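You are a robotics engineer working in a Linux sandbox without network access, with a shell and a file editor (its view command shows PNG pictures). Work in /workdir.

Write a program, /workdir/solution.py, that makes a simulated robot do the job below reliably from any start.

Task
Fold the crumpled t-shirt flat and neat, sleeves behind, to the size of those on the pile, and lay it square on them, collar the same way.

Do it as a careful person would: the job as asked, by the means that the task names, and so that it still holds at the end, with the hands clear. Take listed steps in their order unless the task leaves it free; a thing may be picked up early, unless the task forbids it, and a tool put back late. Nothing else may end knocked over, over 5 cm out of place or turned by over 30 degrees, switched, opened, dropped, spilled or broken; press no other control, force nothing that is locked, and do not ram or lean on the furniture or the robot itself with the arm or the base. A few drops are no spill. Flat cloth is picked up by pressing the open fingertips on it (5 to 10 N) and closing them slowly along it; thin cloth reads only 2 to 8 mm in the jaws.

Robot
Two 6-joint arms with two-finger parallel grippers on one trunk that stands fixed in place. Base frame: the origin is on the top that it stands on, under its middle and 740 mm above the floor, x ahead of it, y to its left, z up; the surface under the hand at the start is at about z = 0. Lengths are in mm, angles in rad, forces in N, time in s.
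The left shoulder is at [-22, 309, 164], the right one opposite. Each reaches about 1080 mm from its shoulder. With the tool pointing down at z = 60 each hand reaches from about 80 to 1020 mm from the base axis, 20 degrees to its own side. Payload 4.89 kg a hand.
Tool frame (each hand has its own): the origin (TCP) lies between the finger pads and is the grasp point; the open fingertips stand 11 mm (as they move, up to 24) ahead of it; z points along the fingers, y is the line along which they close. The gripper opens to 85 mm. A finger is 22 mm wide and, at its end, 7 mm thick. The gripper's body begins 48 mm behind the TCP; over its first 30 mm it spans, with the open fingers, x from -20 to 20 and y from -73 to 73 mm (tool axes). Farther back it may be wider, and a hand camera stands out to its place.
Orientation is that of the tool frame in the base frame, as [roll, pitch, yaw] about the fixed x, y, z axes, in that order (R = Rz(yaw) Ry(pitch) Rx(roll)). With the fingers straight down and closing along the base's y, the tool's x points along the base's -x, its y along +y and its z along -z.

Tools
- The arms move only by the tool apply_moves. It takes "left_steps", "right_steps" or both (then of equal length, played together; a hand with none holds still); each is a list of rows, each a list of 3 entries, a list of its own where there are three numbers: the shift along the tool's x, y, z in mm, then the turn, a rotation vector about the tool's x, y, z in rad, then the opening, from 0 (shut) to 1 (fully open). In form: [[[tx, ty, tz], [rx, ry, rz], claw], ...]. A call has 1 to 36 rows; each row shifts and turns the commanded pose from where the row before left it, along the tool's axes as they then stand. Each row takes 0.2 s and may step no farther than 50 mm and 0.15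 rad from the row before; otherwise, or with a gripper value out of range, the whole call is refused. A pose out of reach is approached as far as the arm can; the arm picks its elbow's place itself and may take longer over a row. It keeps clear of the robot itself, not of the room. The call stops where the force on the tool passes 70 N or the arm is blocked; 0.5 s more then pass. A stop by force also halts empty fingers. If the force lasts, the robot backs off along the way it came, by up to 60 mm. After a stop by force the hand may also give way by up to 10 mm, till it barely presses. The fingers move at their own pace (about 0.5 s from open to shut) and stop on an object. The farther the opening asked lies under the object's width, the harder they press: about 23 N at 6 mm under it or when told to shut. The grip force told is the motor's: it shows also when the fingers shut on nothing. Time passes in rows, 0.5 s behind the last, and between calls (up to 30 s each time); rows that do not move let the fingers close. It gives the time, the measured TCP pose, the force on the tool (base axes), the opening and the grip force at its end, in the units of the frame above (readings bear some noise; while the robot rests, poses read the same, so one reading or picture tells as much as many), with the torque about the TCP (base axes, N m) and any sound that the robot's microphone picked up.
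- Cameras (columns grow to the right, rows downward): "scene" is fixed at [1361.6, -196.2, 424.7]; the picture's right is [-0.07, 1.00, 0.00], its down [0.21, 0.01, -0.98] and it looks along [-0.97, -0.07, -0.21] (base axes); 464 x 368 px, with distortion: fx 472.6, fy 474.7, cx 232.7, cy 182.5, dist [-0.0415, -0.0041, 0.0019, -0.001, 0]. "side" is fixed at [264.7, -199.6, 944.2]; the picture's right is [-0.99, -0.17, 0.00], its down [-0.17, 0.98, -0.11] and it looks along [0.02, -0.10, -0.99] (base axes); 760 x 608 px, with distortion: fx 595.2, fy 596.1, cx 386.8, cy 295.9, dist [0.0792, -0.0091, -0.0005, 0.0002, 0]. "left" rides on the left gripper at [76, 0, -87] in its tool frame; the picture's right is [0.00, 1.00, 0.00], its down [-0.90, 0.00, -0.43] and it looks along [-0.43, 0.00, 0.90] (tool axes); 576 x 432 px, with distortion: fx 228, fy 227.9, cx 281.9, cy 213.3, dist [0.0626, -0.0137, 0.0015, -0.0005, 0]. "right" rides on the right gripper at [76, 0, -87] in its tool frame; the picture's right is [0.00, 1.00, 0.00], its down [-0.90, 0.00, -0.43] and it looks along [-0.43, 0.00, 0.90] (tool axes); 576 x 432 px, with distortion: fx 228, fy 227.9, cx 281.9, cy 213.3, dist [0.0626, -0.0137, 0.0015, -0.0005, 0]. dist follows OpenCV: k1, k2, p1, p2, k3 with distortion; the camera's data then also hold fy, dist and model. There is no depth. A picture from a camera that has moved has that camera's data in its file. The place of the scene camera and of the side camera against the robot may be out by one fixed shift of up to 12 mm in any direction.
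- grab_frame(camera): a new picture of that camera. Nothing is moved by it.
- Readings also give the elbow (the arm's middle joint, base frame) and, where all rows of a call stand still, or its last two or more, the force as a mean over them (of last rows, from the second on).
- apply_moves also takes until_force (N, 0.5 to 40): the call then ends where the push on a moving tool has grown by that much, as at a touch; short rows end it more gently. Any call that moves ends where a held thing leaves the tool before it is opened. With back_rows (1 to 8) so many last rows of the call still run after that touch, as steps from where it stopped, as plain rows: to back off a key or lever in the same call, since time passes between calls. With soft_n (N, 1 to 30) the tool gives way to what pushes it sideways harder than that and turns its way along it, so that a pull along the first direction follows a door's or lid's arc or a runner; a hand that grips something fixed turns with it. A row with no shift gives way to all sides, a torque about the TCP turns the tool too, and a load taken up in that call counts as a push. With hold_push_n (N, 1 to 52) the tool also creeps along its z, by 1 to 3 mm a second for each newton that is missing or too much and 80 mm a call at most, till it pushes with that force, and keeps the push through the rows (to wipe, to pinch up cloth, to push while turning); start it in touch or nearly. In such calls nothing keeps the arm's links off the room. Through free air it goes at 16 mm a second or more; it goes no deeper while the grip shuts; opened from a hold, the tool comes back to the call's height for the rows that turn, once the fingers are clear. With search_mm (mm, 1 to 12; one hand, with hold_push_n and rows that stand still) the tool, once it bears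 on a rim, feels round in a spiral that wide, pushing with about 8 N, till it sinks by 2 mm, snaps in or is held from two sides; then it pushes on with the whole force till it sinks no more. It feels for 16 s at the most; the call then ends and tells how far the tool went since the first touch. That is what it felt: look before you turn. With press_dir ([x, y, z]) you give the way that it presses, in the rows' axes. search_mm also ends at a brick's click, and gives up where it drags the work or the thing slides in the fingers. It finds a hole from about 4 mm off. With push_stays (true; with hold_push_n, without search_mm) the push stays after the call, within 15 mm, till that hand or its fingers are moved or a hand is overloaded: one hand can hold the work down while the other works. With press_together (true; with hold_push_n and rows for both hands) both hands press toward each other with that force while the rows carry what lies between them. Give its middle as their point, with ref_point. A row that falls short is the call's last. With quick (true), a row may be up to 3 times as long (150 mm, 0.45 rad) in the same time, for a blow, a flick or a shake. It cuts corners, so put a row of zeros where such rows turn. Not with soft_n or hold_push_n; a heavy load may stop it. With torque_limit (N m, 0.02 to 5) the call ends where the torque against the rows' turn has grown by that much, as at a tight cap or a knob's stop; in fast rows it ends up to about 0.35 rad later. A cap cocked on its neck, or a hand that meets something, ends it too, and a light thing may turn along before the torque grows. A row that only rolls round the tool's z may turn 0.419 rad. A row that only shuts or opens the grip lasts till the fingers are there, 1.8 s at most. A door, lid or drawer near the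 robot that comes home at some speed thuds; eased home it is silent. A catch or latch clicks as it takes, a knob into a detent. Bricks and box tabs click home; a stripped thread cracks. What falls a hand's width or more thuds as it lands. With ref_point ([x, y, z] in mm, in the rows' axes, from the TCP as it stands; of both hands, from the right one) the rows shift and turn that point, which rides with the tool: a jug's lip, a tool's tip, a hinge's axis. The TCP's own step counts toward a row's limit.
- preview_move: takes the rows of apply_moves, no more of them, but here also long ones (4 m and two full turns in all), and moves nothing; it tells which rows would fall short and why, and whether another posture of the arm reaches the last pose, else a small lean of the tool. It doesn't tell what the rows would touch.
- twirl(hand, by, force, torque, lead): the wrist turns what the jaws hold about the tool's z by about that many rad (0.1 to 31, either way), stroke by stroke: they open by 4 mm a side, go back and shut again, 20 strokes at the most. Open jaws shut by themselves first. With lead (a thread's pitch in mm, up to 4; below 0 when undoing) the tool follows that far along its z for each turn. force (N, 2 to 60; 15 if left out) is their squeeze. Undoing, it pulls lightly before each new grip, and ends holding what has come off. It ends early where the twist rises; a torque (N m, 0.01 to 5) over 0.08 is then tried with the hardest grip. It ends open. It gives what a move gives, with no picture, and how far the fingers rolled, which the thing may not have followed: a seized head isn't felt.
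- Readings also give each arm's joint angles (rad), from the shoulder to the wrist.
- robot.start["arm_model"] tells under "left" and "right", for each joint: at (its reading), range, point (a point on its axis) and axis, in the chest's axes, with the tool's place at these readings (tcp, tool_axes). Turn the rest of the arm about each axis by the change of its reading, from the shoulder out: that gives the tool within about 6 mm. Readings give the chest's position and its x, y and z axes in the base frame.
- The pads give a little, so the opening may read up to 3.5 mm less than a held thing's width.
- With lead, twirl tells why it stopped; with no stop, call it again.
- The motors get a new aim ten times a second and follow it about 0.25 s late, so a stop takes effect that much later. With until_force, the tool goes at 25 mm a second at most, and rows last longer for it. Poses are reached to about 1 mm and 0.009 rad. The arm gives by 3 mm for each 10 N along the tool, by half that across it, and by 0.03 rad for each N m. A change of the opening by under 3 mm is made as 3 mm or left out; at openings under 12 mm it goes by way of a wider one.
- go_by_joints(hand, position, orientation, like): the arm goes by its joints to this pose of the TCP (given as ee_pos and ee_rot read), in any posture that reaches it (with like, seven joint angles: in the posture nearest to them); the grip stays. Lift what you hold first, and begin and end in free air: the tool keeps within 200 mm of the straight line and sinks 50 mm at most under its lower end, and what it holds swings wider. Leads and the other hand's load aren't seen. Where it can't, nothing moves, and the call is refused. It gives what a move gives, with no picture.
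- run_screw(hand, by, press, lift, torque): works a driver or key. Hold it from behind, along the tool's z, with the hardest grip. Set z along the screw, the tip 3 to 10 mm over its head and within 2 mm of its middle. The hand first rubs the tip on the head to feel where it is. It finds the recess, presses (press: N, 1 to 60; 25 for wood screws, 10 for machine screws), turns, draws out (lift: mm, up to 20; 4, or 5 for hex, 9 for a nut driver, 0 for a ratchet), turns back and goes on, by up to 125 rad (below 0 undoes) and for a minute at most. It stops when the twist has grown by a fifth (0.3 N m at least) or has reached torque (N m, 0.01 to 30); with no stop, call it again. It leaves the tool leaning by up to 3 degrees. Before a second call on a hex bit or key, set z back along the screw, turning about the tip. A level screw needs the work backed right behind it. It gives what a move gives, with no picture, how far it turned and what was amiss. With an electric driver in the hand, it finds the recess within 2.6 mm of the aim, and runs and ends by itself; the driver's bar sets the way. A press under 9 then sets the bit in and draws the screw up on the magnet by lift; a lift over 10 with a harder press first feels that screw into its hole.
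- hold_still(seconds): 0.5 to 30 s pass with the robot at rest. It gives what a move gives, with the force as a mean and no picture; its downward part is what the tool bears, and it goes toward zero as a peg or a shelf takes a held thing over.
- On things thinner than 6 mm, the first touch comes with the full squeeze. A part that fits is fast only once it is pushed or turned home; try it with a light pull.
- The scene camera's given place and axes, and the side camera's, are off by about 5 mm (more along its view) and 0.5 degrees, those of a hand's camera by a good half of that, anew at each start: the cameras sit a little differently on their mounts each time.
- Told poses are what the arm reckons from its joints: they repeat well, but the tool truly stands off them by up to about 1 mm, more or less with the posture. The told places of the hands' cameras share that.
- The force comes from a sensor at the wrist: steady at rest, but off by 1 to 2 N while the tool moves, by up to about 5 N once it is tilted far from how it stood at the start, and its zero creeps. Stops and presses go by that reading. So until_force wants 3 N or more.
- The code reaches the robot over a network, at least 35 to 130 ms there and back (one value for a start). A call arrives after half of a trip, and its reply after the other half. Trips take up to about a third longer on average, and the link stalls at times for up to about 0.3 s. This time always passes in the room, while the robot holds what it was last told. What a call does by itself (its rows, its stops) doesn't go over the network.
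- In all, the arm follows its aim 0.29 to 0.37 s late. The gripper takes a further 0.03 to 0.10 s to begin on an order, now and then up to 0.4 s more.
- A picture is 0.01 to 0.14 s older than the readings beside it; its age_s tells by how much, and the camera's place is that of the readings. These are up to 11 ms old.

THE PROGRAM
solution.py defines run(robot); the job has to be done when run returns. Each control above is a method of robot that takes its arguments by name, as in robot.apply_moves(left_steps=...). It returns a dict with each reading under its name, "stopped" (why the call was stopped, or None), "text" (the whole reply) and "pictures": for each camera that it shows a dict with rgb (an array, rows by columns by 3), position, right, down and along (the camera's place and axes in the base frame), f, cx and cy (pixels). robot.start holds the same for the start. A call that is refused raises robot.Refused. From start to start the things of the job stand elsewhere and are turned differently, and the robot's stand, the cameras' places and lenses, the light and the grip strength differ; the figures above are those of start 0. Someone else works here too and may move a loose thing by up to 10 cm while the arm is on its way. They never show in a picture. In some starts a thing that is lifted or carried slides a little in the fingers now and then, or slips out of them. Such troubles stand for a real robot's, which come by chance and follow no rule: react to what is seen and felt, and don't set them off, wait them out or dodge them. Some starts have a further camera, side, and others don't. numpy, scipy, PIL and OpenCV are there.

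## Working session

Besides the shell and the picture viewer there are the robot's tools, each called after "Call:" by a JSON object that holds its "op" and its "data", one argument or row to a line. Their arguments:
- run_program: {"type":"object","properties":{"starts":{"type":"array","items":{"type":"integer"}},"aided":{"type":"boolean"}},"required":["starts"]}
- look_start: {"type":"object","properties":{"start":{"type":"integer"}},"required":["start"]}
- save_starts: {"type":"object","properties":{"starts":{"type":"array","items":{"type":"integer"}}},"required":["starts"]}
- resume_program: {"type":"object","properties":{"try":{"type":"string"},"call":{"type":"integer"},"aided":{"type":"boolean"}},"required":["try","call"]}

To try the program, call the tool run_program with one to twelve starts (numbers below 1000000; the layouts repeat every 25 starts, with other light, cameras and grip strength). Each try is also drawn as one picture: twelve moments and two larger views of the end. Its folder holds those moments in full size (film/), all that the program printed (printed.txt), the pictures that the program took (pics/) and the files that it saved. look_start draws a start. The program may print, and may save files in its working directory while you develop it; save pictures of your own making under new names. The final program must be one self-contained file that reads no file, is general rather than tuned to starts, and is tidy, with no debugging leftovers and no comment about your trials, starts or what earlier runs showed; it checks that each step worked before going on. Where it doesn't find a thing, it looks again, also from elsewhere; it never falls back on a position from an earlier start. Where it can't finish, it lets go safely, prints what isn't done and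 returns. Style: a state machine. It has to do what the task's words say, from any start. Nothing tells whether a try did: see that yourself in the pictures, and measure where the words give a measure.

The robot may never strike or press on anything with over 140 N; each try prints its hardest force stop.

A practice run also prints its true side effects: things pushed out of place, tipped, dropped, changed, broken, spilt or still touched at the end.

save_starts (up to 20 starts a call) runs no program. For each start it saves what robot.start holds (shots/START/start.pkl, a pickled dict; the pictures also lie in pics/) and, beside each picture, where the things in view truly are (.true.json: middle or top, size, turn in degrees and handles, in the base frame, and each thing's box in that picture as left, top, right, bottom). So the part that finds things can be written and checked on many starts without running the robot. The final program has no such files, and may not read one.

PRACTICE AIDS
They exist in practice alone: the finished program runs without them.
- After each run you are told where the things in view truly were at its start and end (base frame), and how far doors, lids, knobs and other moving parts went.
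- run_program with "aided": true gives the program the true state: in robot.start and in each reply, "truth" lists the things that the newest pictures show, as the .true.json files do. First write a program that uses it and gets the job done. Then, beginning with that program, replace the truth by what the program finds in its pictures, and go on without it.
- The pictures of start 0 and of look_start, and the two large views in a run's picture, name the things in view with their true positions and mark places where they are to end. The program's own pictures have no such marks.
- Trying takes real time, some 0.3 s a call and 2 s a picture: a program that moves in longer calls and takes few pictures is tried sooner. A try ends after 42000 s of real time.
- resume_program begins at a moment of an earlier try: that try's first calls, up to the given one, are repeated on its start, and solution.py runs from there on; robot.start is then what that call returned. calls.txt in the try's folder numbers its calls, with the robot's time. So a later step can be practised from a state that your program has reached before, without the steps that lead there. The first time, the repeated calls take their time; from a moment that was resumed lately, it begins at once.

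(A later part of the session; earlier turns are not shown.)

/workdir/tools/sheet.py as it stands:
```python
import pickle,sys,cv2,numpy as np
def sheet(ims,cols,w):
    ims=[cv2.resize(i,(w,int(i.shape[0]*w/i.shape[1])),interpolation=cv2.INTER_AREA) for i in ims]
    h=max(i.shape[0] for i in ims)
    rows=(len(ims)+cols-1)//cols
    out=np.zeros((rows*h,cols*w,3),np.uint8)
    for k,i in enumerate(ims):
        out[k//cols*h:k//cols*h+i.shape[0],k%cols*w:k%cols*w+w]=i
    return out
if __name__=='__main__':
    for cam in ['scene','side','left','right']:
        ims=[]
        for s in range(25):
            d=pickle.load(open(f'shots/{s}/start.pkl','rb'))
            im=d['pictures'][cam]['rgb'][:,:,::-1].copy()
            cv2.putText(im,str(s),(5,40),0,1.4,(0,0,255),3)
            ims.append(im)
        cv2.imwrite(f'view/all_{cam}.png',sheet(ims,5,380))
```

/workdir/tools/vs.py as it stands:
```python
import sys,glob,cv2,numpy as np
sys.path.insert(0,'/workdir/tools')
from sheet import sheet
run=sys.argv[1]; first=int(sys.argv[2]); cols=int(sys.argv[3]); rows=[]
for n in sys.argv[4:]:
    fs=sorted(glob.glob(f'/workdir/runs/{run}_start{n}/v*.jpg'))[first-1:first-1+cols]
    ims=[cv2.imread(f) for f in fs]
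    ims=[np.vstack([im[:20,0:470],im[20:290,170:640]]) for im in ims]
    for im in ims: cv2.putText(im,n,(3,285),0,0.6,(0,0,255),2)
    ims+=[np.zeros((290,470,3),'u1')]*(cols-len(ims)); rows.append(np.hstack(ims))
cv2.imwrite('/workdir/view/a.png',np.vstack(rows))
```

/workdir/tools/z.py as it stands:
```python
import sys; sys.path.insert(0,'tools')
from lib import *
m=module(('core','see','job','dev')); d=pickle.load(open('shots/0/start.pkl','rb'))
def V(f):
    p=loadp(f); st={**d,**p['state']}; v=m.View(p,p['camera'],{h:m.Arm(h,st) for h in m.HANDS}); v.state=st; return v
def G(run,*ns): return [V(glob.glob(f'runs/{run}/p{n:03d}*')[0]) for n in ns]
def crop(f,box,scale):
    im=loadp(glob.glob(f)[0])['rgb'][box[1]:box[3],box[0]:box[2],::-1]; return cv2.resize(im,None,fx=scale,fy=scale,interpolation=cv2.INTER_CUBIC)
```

```bash
cd /workdir; cat src/core.py src/see.py
```

```text
import math
from collections import namedtuple

import cv2
import numpy as np
from scipy.spatial.transform import Rotation

HANDS = ("left", "right")
QUARTER = math.pi / 2
UP = np.array([0.0, 0.0, 1.0])


# ---------------------------------------------------------------- geometry

def unit(v):
    v = np.asarray(v, float)
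    return v / max(np.linalg.norm(v), 1e-9)


def dist(a, b):
    return float(np.linalg.norm(np.asarray(a, float)[:2] - np.asarray(b, float)[:2]))


def heading(v):
    return math.atan2(v[1], v[0])


def direction(angle):
    return np.array([math.cos(angle), math.sin(angle)])


def wrap(angle, period=2 * math.pi):
    return (angle + period / 2) % period - period / 2


def tool_axes(pose):
    """A pose is x, y, z, yaw and the lean (x, y) of the fingers out of straight down."""
    lean = Rotation.from_rotvec([pose[5], -pose[4], 0.0])
    return (lean * Rotation.from_euler("z", pose[3])).as_matrix() @ np.diag([-1.0, 1.0, -1.0])


def pose_of(position, axes, near_yaw):
    z = axes[:, 2]
    lean = unit(z[:2]) * math.acos(np.clip(-z[2], -1, 1))
    upright = Rotation.from_rotvec([-lean[1], lean[0], 0.0]).as_matrix() @ axes
    yaw = near_yaw + wrap(heading(-upright[:, 0]) - near_yaw)
    return np.r_[position, yaw, lean]


def clearance(limbs, others):
    """The smallest gap between two sets of capsules."""
    (a, ra), (b, rb) = ((np.concatenate([np.linspace(p, q, 9) for p, q, _ in group]),
                         np.repeat([radius for _, _, radius in group], 9)) for group in (limbs, others))
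    return float((np.linalg.norm(a[:, None] - b, axis=2) - ra[:, None] - rb).min())


# ---------------------------------------------------------------- the robot

class Stopped(Exception):
    """A move ended early: the cloth slipped out, or an arm met something."""


class Arm:
    """The build of one arm, its readings, and the pose and opening that it was last told."""
    UPPER, FORE, LINK, OFFSET, WRIST = 425.0, 392.0, 100.0, 133.0, 242.0
    NEAREST, SPAN, BACK = 280.0, 790.0, -160.0
    LEANS = np.array([(x, y) for x in range(-36, 37) for y in range(-36, 37) if math.hypot(x, y) <= 36]) * 0.04

    def __init__(self, name, start):
        self.name = name
        self.base = np.array(start["arm_model"][name]["point"][0]) + start["chest position"]
        self.side = np.sign(self.base[1])
        self.opening, self.holding = 1.0, False
        self.read(start)
        self.pose = pose_of(self.position, self.turn, 0.0)

    def read(self, reply):
        self.position = np.array(reply[self.name + "_ee_pos"], float)
        self.turn = Rotation.from_euler("xyz", reply[self.name + "_ee_rot"]).as_matrix()
        self.force = np.array(reply[self.name + "_contact_force"], float)
        self.width = reply[self.name + "_width"]

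    def plane(self, wrist):
        """The heading of the arm's plane, and how far along it a wrist place lies."""
        x, y = wrist[..., 0] - self.base[0], wrist[..., 1] - self.base[1]
        radius = np.maximum(np.hypot(x, y), self.OFFSET + 1)
        return np.arctan2(y, x) + self.side * np.arcsin(self.OFFSET / radius), np.sqrt(radius ** 2 - self.OFFSET ** 2)

    def rise(self, far, high):
        """The upper arm's slope that brings the forearm's end so far out and up."""
        span = np.hypot(far, high)
        bend = (self.UPPER ** 2 + span ** 2 - self.FORE ** 2) / (2 * self.UPPER * span)
        return np.arctan2(high, far) + np.arccos(np.clip(bend, -1, 1))

    def limbs(self, pose=None):
        """The arm as capsules (end, end, radius), as it stands or at a pose."""
        tcp, (x, y, z) = (self.position, self.turn.T) if pose is None else (pose[:3], tool_axes(pose).T)
        base, wrist = self.base, tcp - self.WRIST * z
        ahead = np.r_[direction(self.plane(wrist)[0]), 0]
        out = self.side * np.cross(ahead, UP)
        link = self.side * unit(np.cross(out, z))
        knee = wrist - self.OFFSET * out - self.LINK * link
        rise = self.rise((knee - base) @ ahead, knee[2] - base[2])
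        elbow = base + self.UPPER * (math.cos(rise) * ahead + math.sin(rise) * UP)
        return [(base * [1, 1, 0], base + 20 * UP, 78), (base, base + 163 * out, 68),
                (base + 138 * out, elbow + 138 * out, 60), (elbow + 163 * out, elbow + 7 * out, 68),
                (elbow + 7 * out, knee + 7 * out, 50), (knee - 13 * out, knee + self.OFFSET * out, 52),
                (wrist - 120 * link, wrist, 52), (wrist - 25 * z, tcp - 90 * z, 52),
                (tcp - 90 * z + 76 * x, tcp - 90 * z, 30), (tcp - 60 * z - 45 * y, tcp - 60 * z + 45 * y, 32),
                (tcp - 60 * z, tcp + 10 * z, 15 + self.width / 2)]

    def reaches(self, place, leans, slack=0.0):
        """For each lean of the tool, whether the arm gets to the place clear of its own base."""
        angle = np.maximum(np.linalg.norm(leans, axis=-1), 1e-6)
        z = np.stack([leans[..., 0] * np.sin(angle) / angle, leans[..., 1] * np.sin(angle) / angle, -np.cos(angle)], -1)
        wrist = np.asarray(place, float) - self.WRIST * z
        plane, far = self.plane(wrist)
        ahead = z[..., 0] * np.cos(plane) + z[..., 1] * np.sin(plane)
        outward = np.arctan2(ahead, -z[..., 2])
        knee = far - self.LINK * np.cos(outward), wrist[..., 2] - self.base[2] - self.LINK * np.sin(outward)
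        elbow = self.base[0] + self.UPPER * np.cos(self.rise(*knee)) * np.cos(plane) + np.minimum(163 * self.side * np.sin(plane), -25)
        nearest = self.NEAREST - np.interp(place[2], [300, 600], [0, 90])
        return ((np.hypot(far, self.OFFSET) > nearest - slack) & (np.hypot(*knee) < self.SPAN + slack)
                & (elbow > self.BACK - slack) & (np.hypot(ahead, z[..., 2]) > 0.45))

    def lean_for(self, place, along=None, prefer=(0.0, 0.0), slack=0.0):
        """The lean nearest to the preferred one, best along a given line, that reaches a place."""
        prefer = np.asarray(prefer, float)
        if self.reaches(place, prefer, slack):
            return prefer
        leans = self.LEANS[self.reaches(place, self.LEANS, slack)]
        if not len(leans):
            return unit(np.asarray(place[:2]) - self.base[:2]) * 1.2
        cost = np.linalg.norm(leans - prefer, axis=1)
        if along is not None:
            cost += 2.5 * np.abs((leans - prefer) @ [-along[1], along[0]])
        return leans[np.argmin(cost)]

    def at(self, place, yaw=None, along=None, prefer=(0.0, 0.0)):
        return np.r_[place, self.pose[3] if yaw is None else yaw, self.lean_for(place, along, prefer)]

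    def can_roll(self, pose):
        return abs(self.plane(pose[:3] - self.WRIST * tool_axes(pose)[:, 2])[0] - pose[3]) < 2.85

    def way(self, begin, end, count):
        """Evenly spaced poses from one to another, leaning where the straight way is out of reach."""
        poses = np.linspace(begin, end, count + 1)
        knots = np.linspace(begin, end, 7)
        if not all(self.reaches(knot[:3], knot[4:], 15.0) for knot in knots[1:-1]):
            for knot in knots[1:-1]:
                knot[4:] = self.lean_for(knot[:3], prefer=knot[4:], slack=5.0)
            for axis in (4, 5):
                poses[:, axis] = np.interp(np.linspace(0, 6, count + 1), range(7), knots[:, axis])
        return poses


class Rig:
    """Both arms: straight moves, the fingers and the hands' cameras."""

    def __init__(self, robot):
        self.robot = robot
        self.arm = {hand: Arm(hand, robot.start) for hand in HANDS}

    def __getitem__(self, hand):
        return self.arm[hand]

    def play(self, rows, **options):
        """Runs one call; returns why it failed, if it did."""
        holders = [arm for arm in self.arm.values() if arm.holding and arm.opening == 0]
        reply = self.robot.apply_moves(**{hand + "_steps": r for hand, r in rows.items()}, **options)
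        for arm in self.arm.values():
            arm.read(reply)
            arm.holding = arm.opening == 0 and arm.width > 1.15
        return reply["stopped"] or (None if all(arm.holding for arm in holders) else "the cloth slipped out")

    def resync(self, hands, always=False):
        for hand in hands:
            arm = self.arm[hand]
            if Rotation.from_matrix(arm.turn.T @ tool_axes(arm.pose)).magnitude() > 0.06:
                arm.pose = pose_of(arm.position, arm.turn, arm.pose[3])
            elif always or np.linalg.norm(arm.position - arm.pose[:3]) > 9:
                arm.pose = np.r_[arm.position, arm.pose[3:]]

    def tracks(self, paths, paces):
        """The poses of each row, the hands keeping step from one pose of their paths to the next."""
        track = {hand: [self.arm[hand].pose] for hand in paths}
        most = 0.27 if max(paces) > 50 else 0.12
        for k, pace in enumerate(paces):
            ends = {hand: np.asarray(path[min(k, len(path) - 1)], float) for hand, path in paths.items()}
            least = max(np.linalg.norm((end - track[hand][-1])[:3]) / pace for hand, end in ends.items())
            for count in range(max(math.ceil(least), 1), 99):
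                legs = {hand: self.arm[hand].way(track[hand][-1], end, count) for hand, end in ends.items()}
                steps = np.concatenate([np.diff(leg, axis=0) for leg in legs.values()])
                if np.hypot(steps[:, 3], np.linalg.norm(steps[:, 4:], axis=1)).max() < most:
                    break
            for hand, leg in legs.items():
                track[hand] += list(leg[1:])
        return track

    def room(self, paths):
        """The least gap between the two arms on their way through these poses."""
        track = self.tracks(paths, [60.0] * max(len(path) for path in paths.values()))
        count = len(next(iter(track.values())))
        limbs = [[arm.limbs(pose) for pose in track[hand][1:]] if hand in track else [arm.limbs()] * (count - 1)
                 for hand, arm in self.arm.items()]
        return min(map(clearance, *limbs))

    def move(self, paths, pace=48.0, opening=None, **options):
        """Moves the hands together through their poses, at so many mm a row."""
        paces = np.broadcast_to(pace, max(len(path) for path in paths.values()))
        track, rows = self.tracks(paths, paces), {}
        for hand, poses in track.items():
            if opening is not None:
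                self.arm[hand].opening = opening
            axes = [tool_axes(pose) for pose in poses]
            rows[hand] = [[(axes[i].T @ (poses[i + 1] - poses[i])[:3]).tolist(),
                           Rotation.from_matrix(axes[i].T @ axes[i + 1]).as_rotvec().tolist(), self.arm[hand].opening]
                          for i in range(len(poses) - 1)]
        if max(paces) > 50:
            options["quick"] = True
        for first in range(0, len(next(iter(rows.values()))), 36):
            stopped = self.play({hand: r[first:first + 36] for hand, r in rows.items()}, **options)
            for hand in paths:
                arm, poses = self.arm[hand], track[hand][first:first + 37]
                arm.pose = min(poses, key=lambda p: np.linalg.norm(p[:3] - arm.position)) if stopped else poses[-1]
            self.resync(paths, always=bool(stopped))
            if stopped:
                raise Stopped(stopped)

    def fingers(self, hands, openings, **options):
        for hand in hands:
            self.arm[hand].opening = openings[-1]
        rows = [[[0, 0, 0], [0, 0, 0], float(opening)] for opening in openings]
        self.play({hand: rows for hand in hands}, **options)
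        self.resync(hands, always=bool(options))

    def picture(self, camera):
        return View(self.robot.grab_frame(camera=camera)["pictures"][camera], camera, self.arm)


# ---------------------------------------------------------------- pictures

class View:
    """One picture of a hand's camera, with what of it is hidden by the robot."""

    def __init__(self, picture, camera, arms):
        self.rgb = np.asarray(picture["rgb"])
        self.place = np.array(picture["position"], float)
        self.axes = np.array([picture[k] for k in ("right", "down", "along")], float)
        self.focal = np.array([picture["f"], picture.get("fy", picture["f"])], float)
        self.centre = np.array([picture["cx"], picture["cy"]], float)
        self.lens = list(picture.get("dist", [0.0] * 5))
        self.clear = np.ones(self.rgb.shape[:2], np.uint8)
        for hand, arm in arms.items():
            self.hide(arm.limbs()[:5] if hand == camera else arm.limbs())
        tips = arms[camera].position + 27 * arms[camera].turn[:, 2] + 14 * arms[camera].turn[:, 0]
        self.clear[int(self.project(tips)[1]):] = 0

    def hide(self, limbs):
        circle = np.array([direction(a) for a in np.linspace(0, 2 * math.pi, 12, endpoint=False)])
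        for a, b, radius in limbs:
            for ball in np.linspace(a, b, int(np.linalg.norm(b - a) / 25) + 2):
                ray = ball - self.place
                far = np.linalg.norm(ray)
                if far < 1.1 * radius:
                    continue
                side = unit(np.cross(ray, self.axes[0] + 0.01))
                ring = ball + circle @ [side, np.cross(unit(ray), side)] * radius / math.sqrt(1 - (radius / far) ** 2)
                u, v, ok = self.project(ring)
                if ok.sum() >= 3:
                    cv2.fillConvexPoly(self.clear, cv2.convexHull(np.c_[u, v][ok].astype(np.int32)), 0)

    def project(self, points):
        local = (np.asarray(points, np.float32) - self.place.astype(np.float32)) @ self.axes.T.astype(np.float32)
        depth = np.maximum(local[..., 2], 1.0)
        x, y = local[..., 0] / depth, local[..., 1] / depth
        r2 = np.minimum(x * x + y * y, 4.0)
        k1, k2, p1, p2, k3 = self.lens
        gain = 1 + r2 * (k1 + r2 * (k2 + r2 * k3))
        u = (x * gain + 2 * p1 * x * y + p2 * (r2 + 2 * x * x)) * float(self.focal[0]) + float(self.centre[0])
        v = (y * gain + 2 * p2 * x * y + p1 * (r2 + 2 * y * y)) * float(self.focal[1]) + float(self.centre[1])
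        return u, v, (local[..., 2] > 1) & (x * x + y * y < 36)


class Plan:
    """Pictures laid together as seen from straight above, at one height; colours are relative to the table's."""
    LOW, HIGH, CELL, WORK = np.array([-100.0, -1020.0]), (800.0, 620.0), 2.0, 530.0

    def __init__(self, views, z=4.0):
        xs, ys = (np.arange(a, b, self.CELL, dtype=np.float32) for a, b in zip(self.LOW, self.HIGH))
        grid = np.stack(np.broadcast_arrays(xs[:, None], ys[None, :], np.float32(z)), -1)
        self.xy = grid[..., :2]
        best = np.zeros(grid.shape[:2], np.float32)
        self.colour = np.zeros(grid.shape, np.float32)
        for view in views:
            u, v, ok = view.project(grid)
            u, v = np.where(ok, u, -9).astype(np.float32), v.astype(np.float32)
            seen = cv2.remap(view.clear, u, v, cv2.INTER_NEAREST) > 0
            seen &= (u > 2) & (v > 2) & (u < view.rgb.shape[1] - 3) & (v < view.rgb.shape[0] - 3)
            near = seen & (grid[..., 0] < self.WORK)
            if near.sum() < 500:
< truncated lines 302-350 >
...IN_APPROX_NONE)[0], key=len)[:, 0]


class Outline:
    """A t-shirt's outline, flat or folded down to a size: u across from the middle, v down from the collar's tips."""
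    LENGTH, HALF, NECK = 660.0, 236.0, (0.0, 17.0)
    SIDE = np.array([(0, 17), (45, 12), (78, 0), (93, 18), (206, 68), (365, 185), (277, 307), (HALF, 283), (HALF, LENGTH)])
    CELL, LOW = 4.0, np.array([-1000.0, -700.0])
    AROUND = np.stack(np.meshgrid(*[[0, -1, 1]] * 3), -1).reshape(-1, 3) * [1 / 280, 1, 1]

    def __init__(self, width=None, length=LENGTH):
        side = self.SIDE if width is None else np.r_[self.SIDE[:4], [(width / 2, self.top(width / 2)), (width / 2, length)]]
        self.corners = np.r_[side, side[:0:-1] * [-1, 1]]
        inside = np.zeros((2000, 2000), np.uint8)
        cv2.fillPoly(inside, [np.round(self.corners - self.LOW).astype(np.int32)], 1)
        self.field = np.ascontiguousarray(signed_distance(inside)[::int(self.CELL), ::int(self.CELL)])

    def outside(self, u, v):
        """How far points lie outside the outline; below zero within it."""
        column, row = (((np.atleast_2d(w) - low) / self.CELL).astype(np.float32) for w, low in zip((u, v), self.LOW))
        return cv2.remap(self.field, column, row, cv2.INTER_LINEAR, borderMode=cv2.BORDER_REPLICATE)

    @classmethod
    def top(cls, u):
        return float(np.interp(abs(u), cls.SIDE[:6, 0], cls.SIDE[:6, 1]))

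    @staticmethod
    def material(poses, spots):
        """The (u, v) of spots; a pose is the shirt's turn and the (u, v) of the spots' origin."""
        turn, u, v = (np.reshape(poses, (-1, 3))[:, k, None].astype(np.float32) for k in range(3))
        a, b = np.asarray(spots, np.float32).reshape(-1, 2).T
        return u + b * np.cos(turn) + a * np.sin(turn), v + b * np.sin(turn) - a * np.cos(turn)

    @staticmethod
    def spots(pose, points):
        du, dv = (np.reshape(points, (-1, 2)) - pose[1:]).T
        return np.c_[du * math.sin(pose[0]) - dv * math.cos(pose[0]), du * math.cos(pose[0]) + dv * math.sin(pose[0])]

    def settle(self, pose, spots, weights, stiffness=0.0, steps=(8, 6, 4, 3, 2, 1, 1)):
        """The pose near a given one that best lays the outline on spots of a border."""
        first = pose
        for step in steps:
            tries = pose + self.AROUND * step
            costs = np.minimum(np.abs(self.outside(*self.material(tries, spots))), 10 + 2 * step) @ weights
            pose = tries[np.argmin(costs / weights.sum() + stiffness * np.abs(tries - first) @ [280, 1, 1])]
        return pose


class Frame:
    """Axes on the table: a along a line, b to its right."""

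    def __init__(self, origin, along):
        self.origin, self.along = np.asarray(origin, float), unit(along)
        self.across, self.stretch = self.along[::-1] * [1, -1], 1.0

    def local(self, places):
        return (np.reshape(places, (-1, 2)) - self.origin) @ np.array([self.along / self.stretch, self.across]).T

    def world(self, spots):
        return self.origin + np.reshape(spots, (-1, 2)) @ np.array([self.along * self.stretch, self.across])


class Sight:
    """What one look shows of the loose shirt: where it lies, and where the table is bare."""

    def __init__(self, plan, cloth, known):
        self.plan, self.cloth = plan, cloth
        self.bare = known & (1 - cloth)
        self.gap = signed_distance(cloth) * plan.CELL
        self.middle = plan.xy[cloth > 0].mean(0)
        self.rim = plan.places(rim(cloth))
        self.border = self.rim[plan.sample(cv2.erode(known | cloth, disc(3)), self.rim) > 0]
        self.area = float(cloth.sum()) * plan.CELL ** 2

    def depth(self, places):
        return -self.plan.sample(self.gap, places)

    def inward(self, place, depth):
        """The nearest place that lies so deep within the cloth, and the way in."""
        deep = self.plan.xy[self.gap <= -min(depth, -self.gap.min())]
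        grip = deep[np.argmin(np.linalg.norm(deep - place, axis=1))].astype(float)
        cloth = self.plan.xy[self.cloth > 0]
        return grip, heading(cloth[np.linalg.norm(cloth - grip, axis=1) < 90].mean(0) - place)

    def print_area(self, corners):
        """How much print shows on the cloth within some corners."""
        zone = cv2.fillConvexPoly(np.zeros_like(self.cloth), self.plan.pixels(corners), 1) > 0
        return float((zone & (self.gap < -8) & (self.plan.tint < 0.5) & self.plan.seen).sum()) * self.plan.CELL ** 2


FLAT = Outline()
Grip = namedtuple("Grip", "point place half cost")


class Lay:
    """The outline fitted to a shirt that lies folded over once, along the line that it was held by."""
    MIRROR, STRETCHES = np.array([[1, 1], [1, -1]]), (0.97, 0.985, 1.0, 1.015, 1.03, 1.045)

    def __init__(self, sight, held, points=None):
        """held are the places where the hands let go, points the (u, v) that they held, if known."""
        self.sight, self.points = sight, None if points is None else np.abs(points)
        self.crease = self.find_crease(held)
        sparse = np.zeros(sight.cloth.shape, bool)
        sparse[::18, ::18] = True
        groups = [sight.border[::max(1, len(sight.border) // 130)], sight.plan.xy[sparse & (sight.gap < -12)],
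                  sight.plan.xy[sparse & (sight.bare > 0) & (sight.gap > 12) & (sight.gap < 170)]]
        groups = [spots[spots[:, 1] > 18] for spots in map(self.crease.local, groups)]
        self.kind = np.concatenate([np.full(len(spots), k) for k, spots in enumerate(groups)])
        self.spots = np.concatenate(groups)
        self.held = self.crease.local(held) * [1, 0]
        nearest = np.linalg.norm(self.spots[:, None] - self.held, axis=2).min(1)
        weights = np.interp(nearest, [60, 200], [0.3 if points is None else 0.8, 1.0]) * np.array([1.0, 0.5, 0.5])[self.kind]
        self.weights = (weights / max(weights[self.kind == 0].sum(), 1)).astype(np.float32)
        self.halves, self.misfit = self.search() if len(groups[0]) > 20 else (np.zeros((2, 3)), 9.0)
        self.collar = None
        collar, support = self.fitted(Outline.NECK, range(-60, 61, 15), 0.0)
        if support > 0.65:
            self.collar = collar

    def find_crease(self, held):
        crease = Frame(np.mean(held, axis=0), np.subtract(*held))
        for band in (70, 25, 10):
            a, b = crease.local(self.sight.border).T
            on = (np.abs(a) < dist(*held) / 2 - 50) & (np.abs(b) < band)
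            if on.sum() > 30:
                slope, offset = np.polyfit(a[on], b[on], 1)
                crease = Frame(crease.origin + offset * crease.across, crease.along + slope * crease.across)
        return crease

    def misfits(self, halves, stretch, cap, step=1):
        """How badly each pair of poses, for the half as it lies and the half folded over, explains the sight."""
        spots, kind = self.spots[::step] / [stretch, 1], self.kind[::step]
        out = np.minimum(*(FLAT.outside(*FLAT.material(halves[:, k], spots * self.MIRROR[k])) for k in (0, 1)))
        wrong = np.maximum(out * (kind != 2), -out * (kind != 1))
        u, v = FLAT.material(halves.mean(1), self.held)
        off = FLAT.outside(u, v) if self.points is None else np.hypot(u - self.points[:, 0], v - self.points[:, 1]) - 15
        loose = np.clip(off - 30, 0, 100).sum(1)
        apart = np.abs(halves[:, 0] - halves[:, 1]) @ [280, 1, 1]
        return np.minimum(wrong, cap) @ self.weights[::step] * step / cap + loose / 400 + apart / 1000 + abs(stretch - 1) / 2

    def refine(self, halves, stretch, rounds):
        moves = np.concatenate([Outline.AROUND[:, None] * np.array(which)[:, None] for which in ((1, 1), (1, 0), (0, 1))])
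        for step, cap, keep in rounds:
            tries = halves[:keep, None] + moves * step
            costs = self.misfits(tries.reshape(-1, 2, 3), stretch, cap).reshape(len(tries), -1)
            halves = tries[range(len(tries)), costs.argmin(1)][np.argsort(costs.min(1))]
        return float(costs.min()), stretch, halves

    def search(self):
        """Tries all poses coarsely, then refines the best with the shirt a little longer or shorter."""
        grid = np.meshgrid(np.radians(np.arange(-180, 180, 6)), np.arange(0, 250, 25), np.arange(50, 660, 25))
        halves = np.stack(grid, -1).reshape(-1, 1, 3).repeat(2, axis=1)
        halves = halves[np.argsort(self.misfits(halves, 1.0, 45, 2))]
        halves = self.refine(halves, 1.0, ((14, 40, 120), (12, 35, 100), (10, 30, 70), (8, 30, 50)))[2]
        rounds = ((12, 25, 24), (8, 25, 16), (8, 25, 10), (6, 25, 8), (4, 25, 5), (4, 25, 3), (2, 25, 2), (2, 25, 1), (1, 25, 1))
        misfit, self.crease.stretch, halves = min(self.refine(halves, stretch, rounds) for stretch in self.STRETCHES)
        self.held[:, 0] /= self.crease.stretch
        return halves[0], misfit

    def half_of(self, point):
        return int(sum(FLAT.spots(pose, point)[0, 1] for pose in self.halves) < 0)

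    def place(self, point, pose=None):
        half = self.half_of(point)
        return self.crease.world(FLAT.spots(self.halves[half] if pose is None else pose, point) * self.MIRROR[half])[0]

    def fitted(self, point, shifts=(0,), stiffness=0.06):
        """The pose by the border round one point alone, and how much of that border bears it out."""
        half = self.half_of(point)
        by_collar = self.collar is not None and point[1] < 200 and half == self.half_of(Outline.NECK)
        pose = self.collar if by_collar else self.halves[half]
        centre = FLAT.spots(pose, point)[0]
        spots = self.crease.local(self.sight.border)
        spots = spots[spots[:, 1] > 18] * self.MIRROR[half] - centre
        if len(spots) == 0:
            return pose, 0.0
        weights = np.exp(-(np.sum(spots ** 2, axis=1) / 140 ** 2) ** 2) + 1e-6
        poses = [FLAT.settle(np.r_[pose[0], point] + [0, shift, 0], spots, weights, stiffness) for shift in shifts]
        off = np.abs(FLAT.outside(*FLAT.material(poses, spots)))
        best = np.argmin(np.minimum(off, 12) @ weights)
        return np.r_[poses[best][0], np.ravel(FLAT.material(poses[best], -centre))], (off[best] < 7) @ weights * Plan.CELL / 250

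    def locate(self, point):
        pose, support = self.fitted(point)
        return self.place(point, pose), support

    def grip(self, point):
        """A pinch at a point of the shirt, if nothing but that part of it would be caught."""
        place, support = self.locate(point)
        a, b = self.crease.local(place)[0]
        other = 1 - self.half_of(point)
        clear = FLAT.outside(*FLAT.material(self.halves[other], [a, b] * self.MIRROR[other]))[0, 0]
        if b < 40 or clear < (4 if point[1] < 200 else 14) or support < 0.35 or self.sight.depth(place)[0] < 4:
            return None
        return Grip(point, place, 1 - other, 60 * max(0.0, 0.7 - support) + 1.2 * max(0.0, 26 - clear))

    def end_grips(self):
        """Pinches at the two ends of the crease, where the hands let go."""
        points = np.array(FLAT.material(self.halves.mean(0), self.held))[:, 0].T
        return [Grip(point, self.sight.inward(place, 12)[0], self.half_of(point), 90.0)
                for point, place in zip(points, self.crease.world(self.held))]

    def downward(self, half):
        """The heading from the collar to the hem, on one half."""
        return heading(np.subtract(*self.crease.world(FLAT.spots(self.halves[half], [(0, 1), (0, 0)]) * self.MIRROR[half])))

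    def lies_lengthwise(self):
        """Whether the crease runs down one side of the shirt, with the collar to the right."""
        return self.misfit < 0.45 and abs(wrap(self.halves[0, 0] - math.pi)) < 0.35 and abs(self.halves[:, 1].mean()) > 70

    def far_side(self):
        return 1 if self.halves[:, 1].mean() < 0 else -1

    def creases(self):
        """How far from the shirt's middle a lengthwise crease runs, at the hem and at the shoulder."""
        hem, top = (self.fitted(point)[0] for point in ((self.far_side() * Outline.HALF, Outline.LENGTH), Outline.NECK))
        return np.array([abs(u - (v - at) * math.tan(turn)) for (turn, u, at), v in ((hem, 640), (top, 60))])

    def shows_print(self):
        chest = [self.place((u, v), self.halves[self.half_of((0, v))]) for u, v in ((-90, 130), (90, 130), (90, 290), (-90, 290))]
        return self.sight.print_area(chest) > 100


def median(values, otherwise):
    return float(np.median(values)) if len(values) else otherwise


class Packet:
    """A folded shirt's silhouette: its size, and axes with a from the collar's tips to the far end."""

    def __init__(self, sight, along=None):
        middle, sides, angle = cv2.minAreaRect(sight.rim.astype(np.float32))
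        ways = [direction(math.radians(angle) + k * QUARTER) for k in range(4)]
        ways = ways[int(sides[0] < sides[1])::2] if along is None else [max(ways, key=lambda way: way @ along)]
        border = sight.border if len(sight.border) > 50 else sight.rim
        self.misfit, self.frame, self.width, self.length = min((self.fit(border, middle, way) for way in ways), key=lambda f: f[0])
        self.border = self.frame.local(border)
        a, b = self.border.T
        self.bulge = float(max(np.abs(b).max() - self.width / 2, a.max() - self.length, -a.min()))

    @property
    def middle(self):
        return self.frame.world([self.length / 2, 0])[0]

    def corners(self, end, inset):
        """The two spots on one end's edge that lie so far in from the sides, the one at +b first."""
        spots = []
        for way in (1, -1):
            a, b = self.border.T * np.array([[1], [way]])
            away = np.abs(a - end) - (Outline.top(self.width / 2) if end == 0 else 0)
            across = median(b[(b > self.width / 4) & (away > 20) & (away < 70)], self.width / 2) - inset
            spots.append((median(a[(away < 70) & (np.abs(b - across) < 7)], end or Outline.top(across)), way * across))
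        return np.array(spots)

    @staticmethod
    def fit(border, middle, way):
        frame = Frame(middle, way)
        for _ in range(2):
            a, b = frame.local(border).T
            sides = [(side * b > 0.3 * np.ptp(b)) & (a > a.min() + 70) & (a < a.max() - 25) for side in (1, -1)]
            if min(on.sum() for on in sides) < 12:
                return math.inf, frame, 0.0, 0.0
            lines = [np.polyfit(a[on], b[on], 1) for on in sides]
            slope, offset = np.mean(lines, axis=0)
            frame = Frame(frame.origin + offset * frame.across, frame.along + slope * frame.across)
        width = float(lines[0][1] - lines[1][1])
        a, b = frame.local(border).T
        top = (a < a.min() + 70) & (np.abs(b) < width / 2 - 15)
        shoulders = median(a[top] - [Outline.top(u) for u in b[top]], a.min())
        length = median(a[(a > a.max() - 50) & (np.abs(b) < width / 2 - 25)], a.max()) - shoulders
        frame = Frame(frame.origin + shoulders * frame.along, frame.along)
        a, b = frame.local(border).T
        return float(np.abs(Outline(width, length).outside(b, a)).mean()), frame, width, length
```

```bash
cd /workdir; for n in 25 26 27 28 29 30 31 33 34 35 36 37; do echo "== $n"; grep -E "survey>|take_ends>|take_hem>|take_packet>|END|STOP|Trace" runs/019_start$n/log.txt | cut -c1-150; done
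```

```text
== 25
#5 [   36] t=7.9 find_pile n=9  L[390 280 49] w85.0 F[0.5 0.2 -0.3] R[330 -580 560] w85.0 F[0.2 0.1 0.6] STOP stopped in row 7 (left hand): the force 
   1 t=12.7 survey>draw_out
   2 t=46.2 take_ends>spread
   3 t=60.5 survey>draw_out mis 0.34 lw False up None
   4 t=92.3 take_ends>spread
   5 t=106.1 survey>draw_out mis 0.85 lw False up None
   6 t=132.9 take_ends>spread
   7 t=146.3 survey>draw_out mis 0.18 lw False up None
   8 t=173.0 take_ends>spread
   9 t=187.7 survey>draw_out mis 0.56 lw False up None
END Enough()
== 26
#5 [   34] t=8.0 find_pile n=9  L[400 279 50] w85.2 F[-0.8 -0.1 0.1] R[330 -580 560] w85.2 F[0.4 0.5 0.0] STOP stopped in row 7 (left hand): the force
   1 t=12.7 survey>draw_out
   2 t=43.3 take_ends>spread
   3 t=58.8 survey>draw_out mis 0.35 lw False up None
   4 t=90.3 take_ends>spread
   5 t=104.0 survey>draw_out mis 0.26 lw True up None pr False cr [202. 334.]
   6 t=135.7 take_ends>spread
   7 t=150.9 survey>take_side mis 0.45 lw False up None
END Enough()
== 27
#5 [   41] t=9.6 find_pile n=9  L[394 272 50] w85.3 F[-1.0 0.7 -0.3] R[330 -580 560] w85.3 F[0.2 -0.2 -0.2] STOP stopped in row 7 (left hand): the for
   1 t=13.7 survey>draw_out
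   2 t=47.0 take_ends>spread
   3 t=62.2 survey>draw_out mis 0.24 lw False up None
   4 t=93.4 take_ends>spread
   5 t=111.0 survey>draw_out mis 0.18 lw False up None
   6 t=141.9 take_ends>spread
   7 t=156.9 survey>draw_out mis 0.30 lw False up None
END Enough()
== 28
#5 [   39] t=8.9 find_pile n=9  L[397 281 49] w85.1 F[-0.4 -0.4 1.6] R[330 -580 560] w85.1 F[0.5 0.0 -0.1] STOP stopped in row 8 (left hand): the forc
   1 t=13.0 survey>draw_out
   2 t=46.5 take_ends>spread
   3 t=61.3 survey>draw_out mis 0.35 lw False up None
   4 t=93.7 take_ends>spread
   5 t=107.5 survey>take_side mis 0.40 lw False up None
   6 t=129.5 survey>draw_out mis 1.04 lw False up None
   7 t=157.2 take_ends>spread
   8 t=171.1 survey>draw_out mis 0.56 lw False up None
END Enough()
== 29
#5 [   36] t=8.1 find_pile n=9  L[398 277 48] w85.0 F[0.2 0.0 0.3] R[330 -580 560] w85.0 F[-0.4 -0.7 -0.8] STOP stopped in row 7 (left hand): the forc
   1 t=13.1 survey>draw_out
   2 t=46.8 take_ends>spread
   3 t=61.3 survey>draw_out mis 0.30 lw False up None
   4 t=93.6 take_ends>spread
   5 t=107.8 survey>take_side mis 0.18 lw False up None
   6 t=133.6 survey>take_side mis 0.11 lw True up False pr False cr [197. 115.]
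   7 t=154.0 survey>take_side mis 0.14 lw True up True pr False cr [ 87. 147.]
END Enough()
== 30
#5 [   36] t=8.1 find_pile n=9  L[395 270 50] w85.2 F[-0.2 -0.3 0.0] R[330 -580 560] w85.2 F[0.3 -0.5 -0.1] STOP stopped in row 7 (left hand): the for
   1 t=12.9 survey>draw_out
   2 t=52.8 take_ends>spread
   3 t=67.6 survey>draw_out mis 0.36 lw False up None
   4 t=104.1 take_ends>spread
   5 t=117.4 survey>take_side mis 0.23 lw False up None
   6 t=138.9 survey>draw_out mis 1.06 lw False up None
   7 t=179.1 take_ends>spread
   8 t=193.5 survey>draw_out mis 0.71 lw False up None
END Enough()
== 31
#5 [   37] t=8.9 find_pile n=9  L[397 282 50] w85.2 F[0.1 0.4 0.0] R[330 -580 560] w85.2 F[0.6 0.2 -0.1] STOP stopped in row 7 (left hand): the force 
   1 t=13.0 survey>draw_out
   2 t=57.4 take_ends>spread
   3 t=70.9 survey>draw_out mis 0.34 lw False up None
   4 t=108.0 take_ends>spread
#44 [ 4485] t=113.7 spread n=1  L[600 -47 567] w3.2 F[0.8 -0.5 -0.1] R[601 -651 569] w0.0 F[0.4 0.1 0.5] STOP stopped in row 1 (right hand): the held 
   5 t=125.1 survey>draw_out
   6 t=162.8 take_ends>spread
   7 t=176.4 survey>draw_out mis 0.22 lw False up None
END Enough()
== 33
#5 [   39] t=8.4 find_pile n=9  L[391 278 49] w85.2 F[0.1 0.0 0.4] R[329 -580 559] w85.2 F[-0.1 0.2 -0.1] STOP stopped in row 7 (left hand): the force
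   1 t=12.4 survey>draw_out
   2 t=51.6 take_ends>spread
   3 t=68.4 survey>draw_out mis 0.65 lw False up None
   4 t=97.7 take_ends>spread
   5 t=111.4 survey>draw_out mis 0.36 lw False up None
   6 t=144.8 take_ends>spread
   7 t=159.2 survey>draw_out mis 0.30 lw False up None
END Enough()
== 34
#5 [   40] t=8.5 find_pile n=9  L[394 223 49] w85.2 F[0.0 0.3 0.3] R[330 -579 560] w85.2 F[0.0 0.2 -0.4] STOP stopped in row 8 (left hand): the force 
   1 t=12.6 survey>draw_out
   2 t=47.1 take_ends>spread
   3 t=61.9 survey>draw_out mis 0.38 lw False up None
   4 t=93.6 take_ends>spread
   5 t=109.5 survey>draw_out mis 0.20 lw False up None
#55 [ 4807] t=129.4 lay_rope n=12  L[419 300 447] w35.5 F[-0.4 -0.5 0.7] R[486 -500 236] w0.0 F[0.6 -0.1 0.2] STOP stopped in row 4 (right hand): the 
   6 t=133.5 survey>draw_out
   7 t=161.5 take_ends>spread
   8 t=176.2 survey>take_side mis 0.28 lw False up None
END Enough()
== 35
#5 [   38] t=8.5 find_pile n=9  L[401 283 49] w85.2 F[0.1 0.0 -0.4] R[331 -580 560] w85.2 F[-0.1 0.0 -0.3] STOP stopped in row 8 (left hand): the forc
   1 t=12.9 survey>draw_out
   2 t=46.1 take_ends>spread
   3 t=60.2 survey>draw_out mis 0.35 lw False up None
   4 t=97.0 take_ends>spread
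   5 t=111.0 survey>draw_out mis 0.61 lw False up None
   6 t=142.7 take_ends>spread
   7 t=158.7 survey>draw_out mis 0.24 lw False up None
END Enough()
== 36
#5 [   38] t=8.5 find_pile n=9  L[394 280 50] w85.0 F[0.3 -0.2 -0.4] R[330 -580 560] w85.0 F[-0.1 0.1 0.1] STOP stopped in row 7 (left hand): the forc
   1 t=12.9 survey>draw_out
   2 t=51.5 take_ends>spread
   3 t=66.1 survey>take_side mis 0.18 lw False up None
   4 t=98.9 survey>draw_out mis 0.20 lw False up None
   5 t=129.1 take_ends>spread
   6 t=142.9 survey>draw_out mis 0.15 lw False up None
   7 t=176.9 take_ends>spread
   8 t=190.3 survey>draw_out mis 0.86 lw False up None
END Enough()
== 37
#5 [   38] t=8.5 find_pile n=9  L[393 277 49] w85.2 F[0.3 -0.4 -0.2] R[330 -580 559] w85.2 F[0.0 -0.6 -0.7] STOP stopped in row 8 (left hand): the for
   1 t=12.7 survey>draw_out
   2 t=47.1 take_ends>spread
   3 t=61.9 survey>draw_out mis 0.33 lw False up None
   4 t=100.3 take_ends>spread
   5 t=116.1 survey>draw_out mis 0.08 lw True up None pr False cr [214. 302.]
   6 t=155.2 take_ends>spread
   7 t=170.7 survey>draw_out mis 0.24 lw False up None
END Enough()
```

```bash
cd /workdir; python3 tools/vs.py 019 2 3 25 26 27 28; ls tools
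```

```text
fin.py
geo.py
kin.py
lays.py
lib.py
mock.py
mock2.py
mock3.py
sheet.py
show.py
t10.py
t11.py
t12.py
t13.py
t14.py
t15.py
t16.py
t7.py
t8.py
t9.py
vs.py
z.py
```

View /workdir/view/a.png

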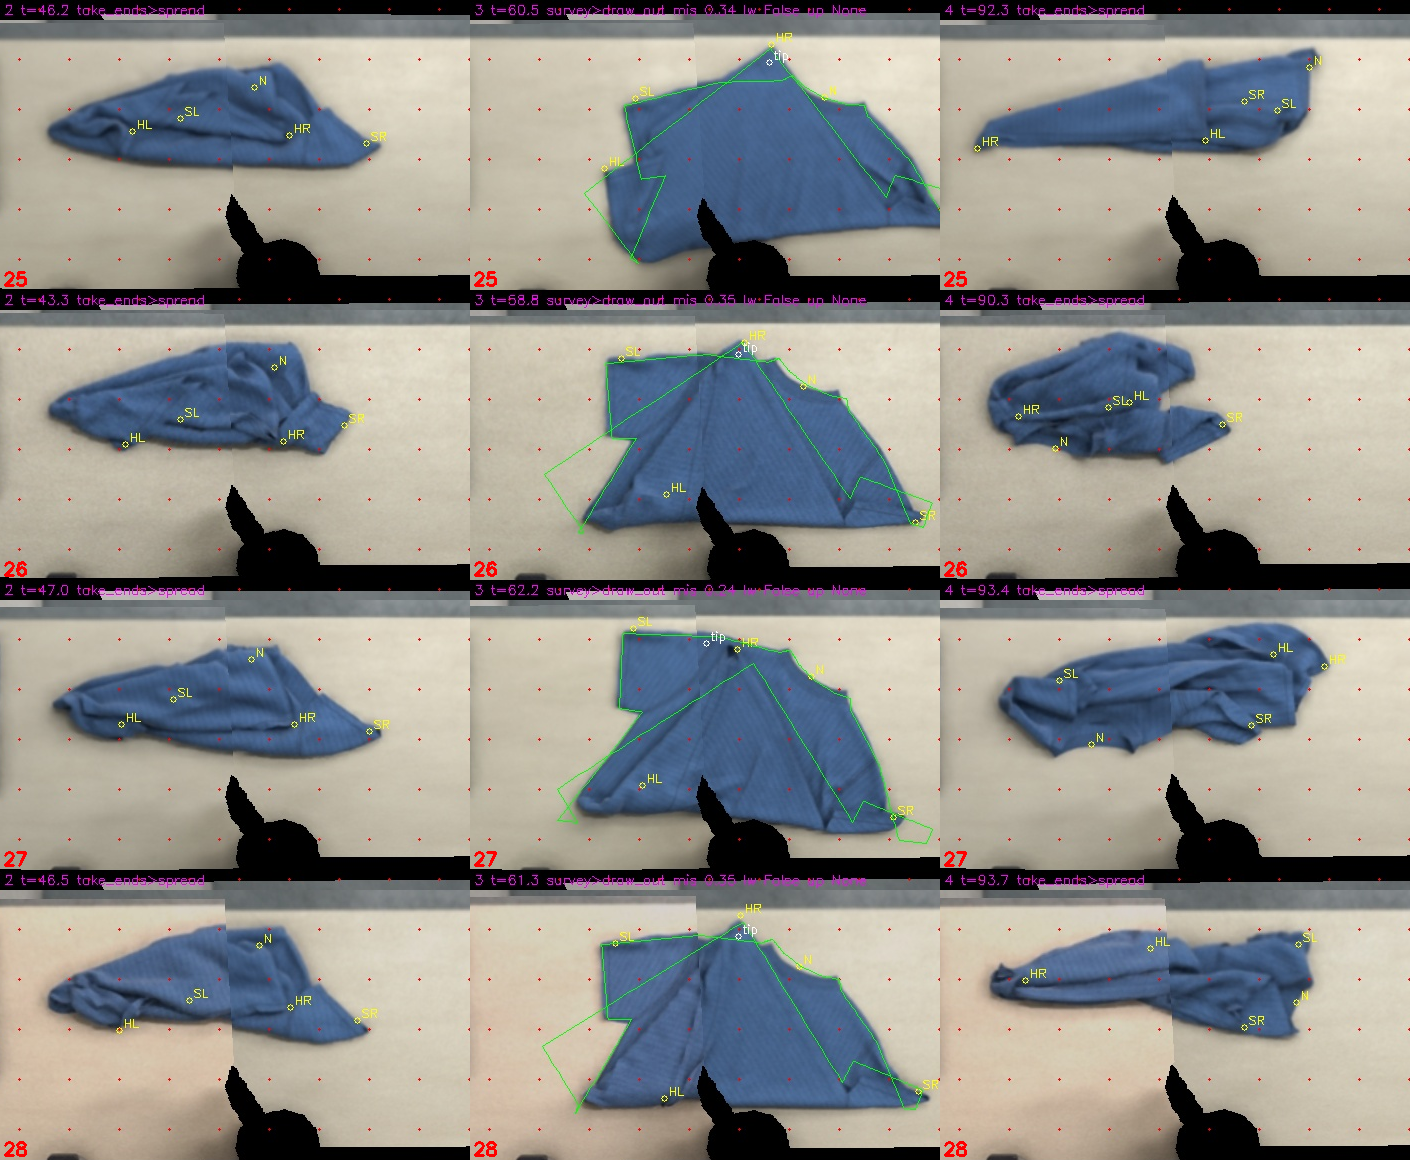

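```bash
cd /workdir; ls runs | cut -c1-3 | uniq -c; for d in runs/016_*; do echo "== $d"; grep -E "survey>|END|Trace" $d/log.txt | cut -c1-120; done; cat tools/t16.py
```

```text
      1 004
      3 005
      1 006
     12 007
     12 008
      1 009
      1 010
      1 011
      1 012
      1 013
      1 014
      1 015
     12 016
      1 017
      1 018
     12 019
== runs/016_start13
   1 t=13.1 survey>draw_out
   3 t=58.2 survey>take_side mis 0.23 lw False up True cr 270 340
   4 t=86.5 survey>take_side mis 0.10 lw True up False cr 134 238
   5 t=104.2 survey>take_side mis 0.10 lw True up False cr 134 238
   6 t=122.3 survey>take_side mis 0.10 lw True up False cr 131 240
   7 t=141.3 survey>take_side mis 0.10 lw True up False cr 134 237
END Enough()
== runs/016_start14
   1 t=13.6 survey>draw_out
   3 t=59.7 survey>take_side mis 0.33 lw False up True cr 239 336
   4 t=85.6 survey>take_side mis 0.16 lw True up False cr 119 181
   5 t=112.2 survey>take_side mis 0.23 lw True up True cr 178 120
   6 t=134.6 survey>take_side mis 0.22 lw True up False cr 179 124
   7 t=160.7 survey>take_side mis 0.26 lw True up True cr 178 121
END Enough()
== runs/016_start15
   1 t=12.9 survey>draw_out
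   3 t=54.7 survey>take_side mis 0.24 lw False up True cr 216 353
   4 t=90.1 survey>draw_out mis 0.60 lw False up True cr 248 275
   6 t=128.0 survey>take_side mis 0.24 lw False up True cr 247 250
   7 t=150.6 survey>take_side mis 0.35 lw False up False cr 83 42
END Enough()
== runs/016_start16
   1 t=12.3 survey>draw_out
   3 t=48.2 survey>take_side mis 0.29 lw False up True cr 274 354
   4 t=78.2 survey>take_side mis 0.19 lw True up False cr 130 82
   5 t=100.6 survey>take_side mis 0.27 lw True up True cr 143 93
   6 t=128.0 survey>take_side mis 0.24 lw True up False cr 129 86
   7 t=149.2 survey>take_side mis 0.29 lw True up True cr 134 100
END Enough()
== runs/016_start17
   1 t=12.0 survey>draw_out
   3 t=55.2 survey>take_side mis 0.26 lw False up True cr 441 424
   4 t=76.3 survey>take_side mis 0.14 lw True up False cr 131 240
   5 t=95.7 survey>take_side mis 0.20 lw True up False cr 119 160
   6 t=116.9 survey>take_side mis 0.25 lw True up True cr 145 107
   7 t=147.2 survey>fold_far_side mis 0.28 lw True up False cr 133 106
END Enough()
== runs/016_start18
   1 t=12.4 survey>draw_out
   3 t=59.1 survey>take_side mis 0.21 lw False up True cr 297 373
   4 t=84.4 survey>take_side mis 0.33 lw True up True cr 97 210
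   5 t=108.2 survey>take_side mis 0.25 lw True up False cr 188 184
   6 t=131.9 survey>take_side mis 0.34 lw True up True cr 208 216
   7 t=142.0 survey>draw_out
END Enough()
== runs/016_start19
   1 t=12.9 survey>draw_out
   3 t=54.8 survey>take_side mis 0.30 lw False up True cr 369 393
   4 t=80.3 survey>take_side mis 0.36 lw False up False cr 112 168
   5 t=112.7 survey>take_side mis 0.33 lw True up True cr 153 81
   6 t=139.3 survey>take_side mis 0.37 lw False up False cr 147 101
   7 t=166.4 survey>take_side mis 0.36 lw False up True cr 131 102
END Enough()
== runs/016_start20
   1 t=11.7 survey>draw_out
   3 t=55.1 survey>take_side mis 0.25 lw False up True cr 254 331
   4 t=82.3 survey>take_side mis 0.14 lw True up False cr 98 208
   5 t=106.3 survey>take_side mis 0.21 lw True up False cr 108 126
   6 t=131.6 survey>fold_far_side mis 0.20 lw True up False cr 134 103
== runs/016_start21
   1 t=12.6 survey>draw_out
   3 t=52.5 survey>take_side mis 0.17 lw False up True cr 412 413
   4 t=79.8 survey>take_side mis 0.17 lw True up False cr 95 228
   5 t=103.5 survey>take_side mis 0.30 lw True up False cr 78 102
   6 t=131.3 survey>take_side mis 0.28 lw True up False cr 132 89
   7 t=159.4 survey>take_side mis 0.21 lw True up True cr 139 110
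END Enough()
== runs/016_start22
   1 t=12.7 survey>draw_out
   3 t=59.8 survey>take_side mis 0.32 lw False up False cr 226 377
   4 t=95.7 survey>take_side mis 0.48 lw False up True cr 112 210
   5 t=124.8 survey>take_side mis 0.14 lw True up False cr 152 83
   6 t=157.3 survey>take_side mis 0.24 lw True up True cr 141 109
END Enough()
== runs/016_start23
   1 t=12.7 survey>draw_out
   3 t=59.6 survey>take_side mis 0.30 lw False up True cr 267 388
   4 t=98.8 survey>fold_far_side mis 0.20 lw True up False cr 132 94
== runs/016_start24
   1 t=11.9 survey>draw_out
   3 t=57.2 survey>take_side mis 0.31 lw False up True cr 272 378
   4 t=82.7 survey>take_side mis 0.06 lw True up False cr 146 222
   5 t=107.6 survey>take_side mis 0.25 lw True up True cr 149 153
   6 t=131.6 survey>fold_far_side mis 0.30 lw True up False cr 153 126
from z import *
v=G('014_start12',13); job=m.Job(type('R',(),{'start':v[0].state})); m.dev_setup(job,298)
job.hem=m.Frame((353,-198),m.direction(np.radians(-96.3))); job.go=lambda *a,**k:0; job.measure_pile=lambda:1; job.views=lambda p:v
job.pinch=lambda p:print(p) or 1
job.take_fold()
```

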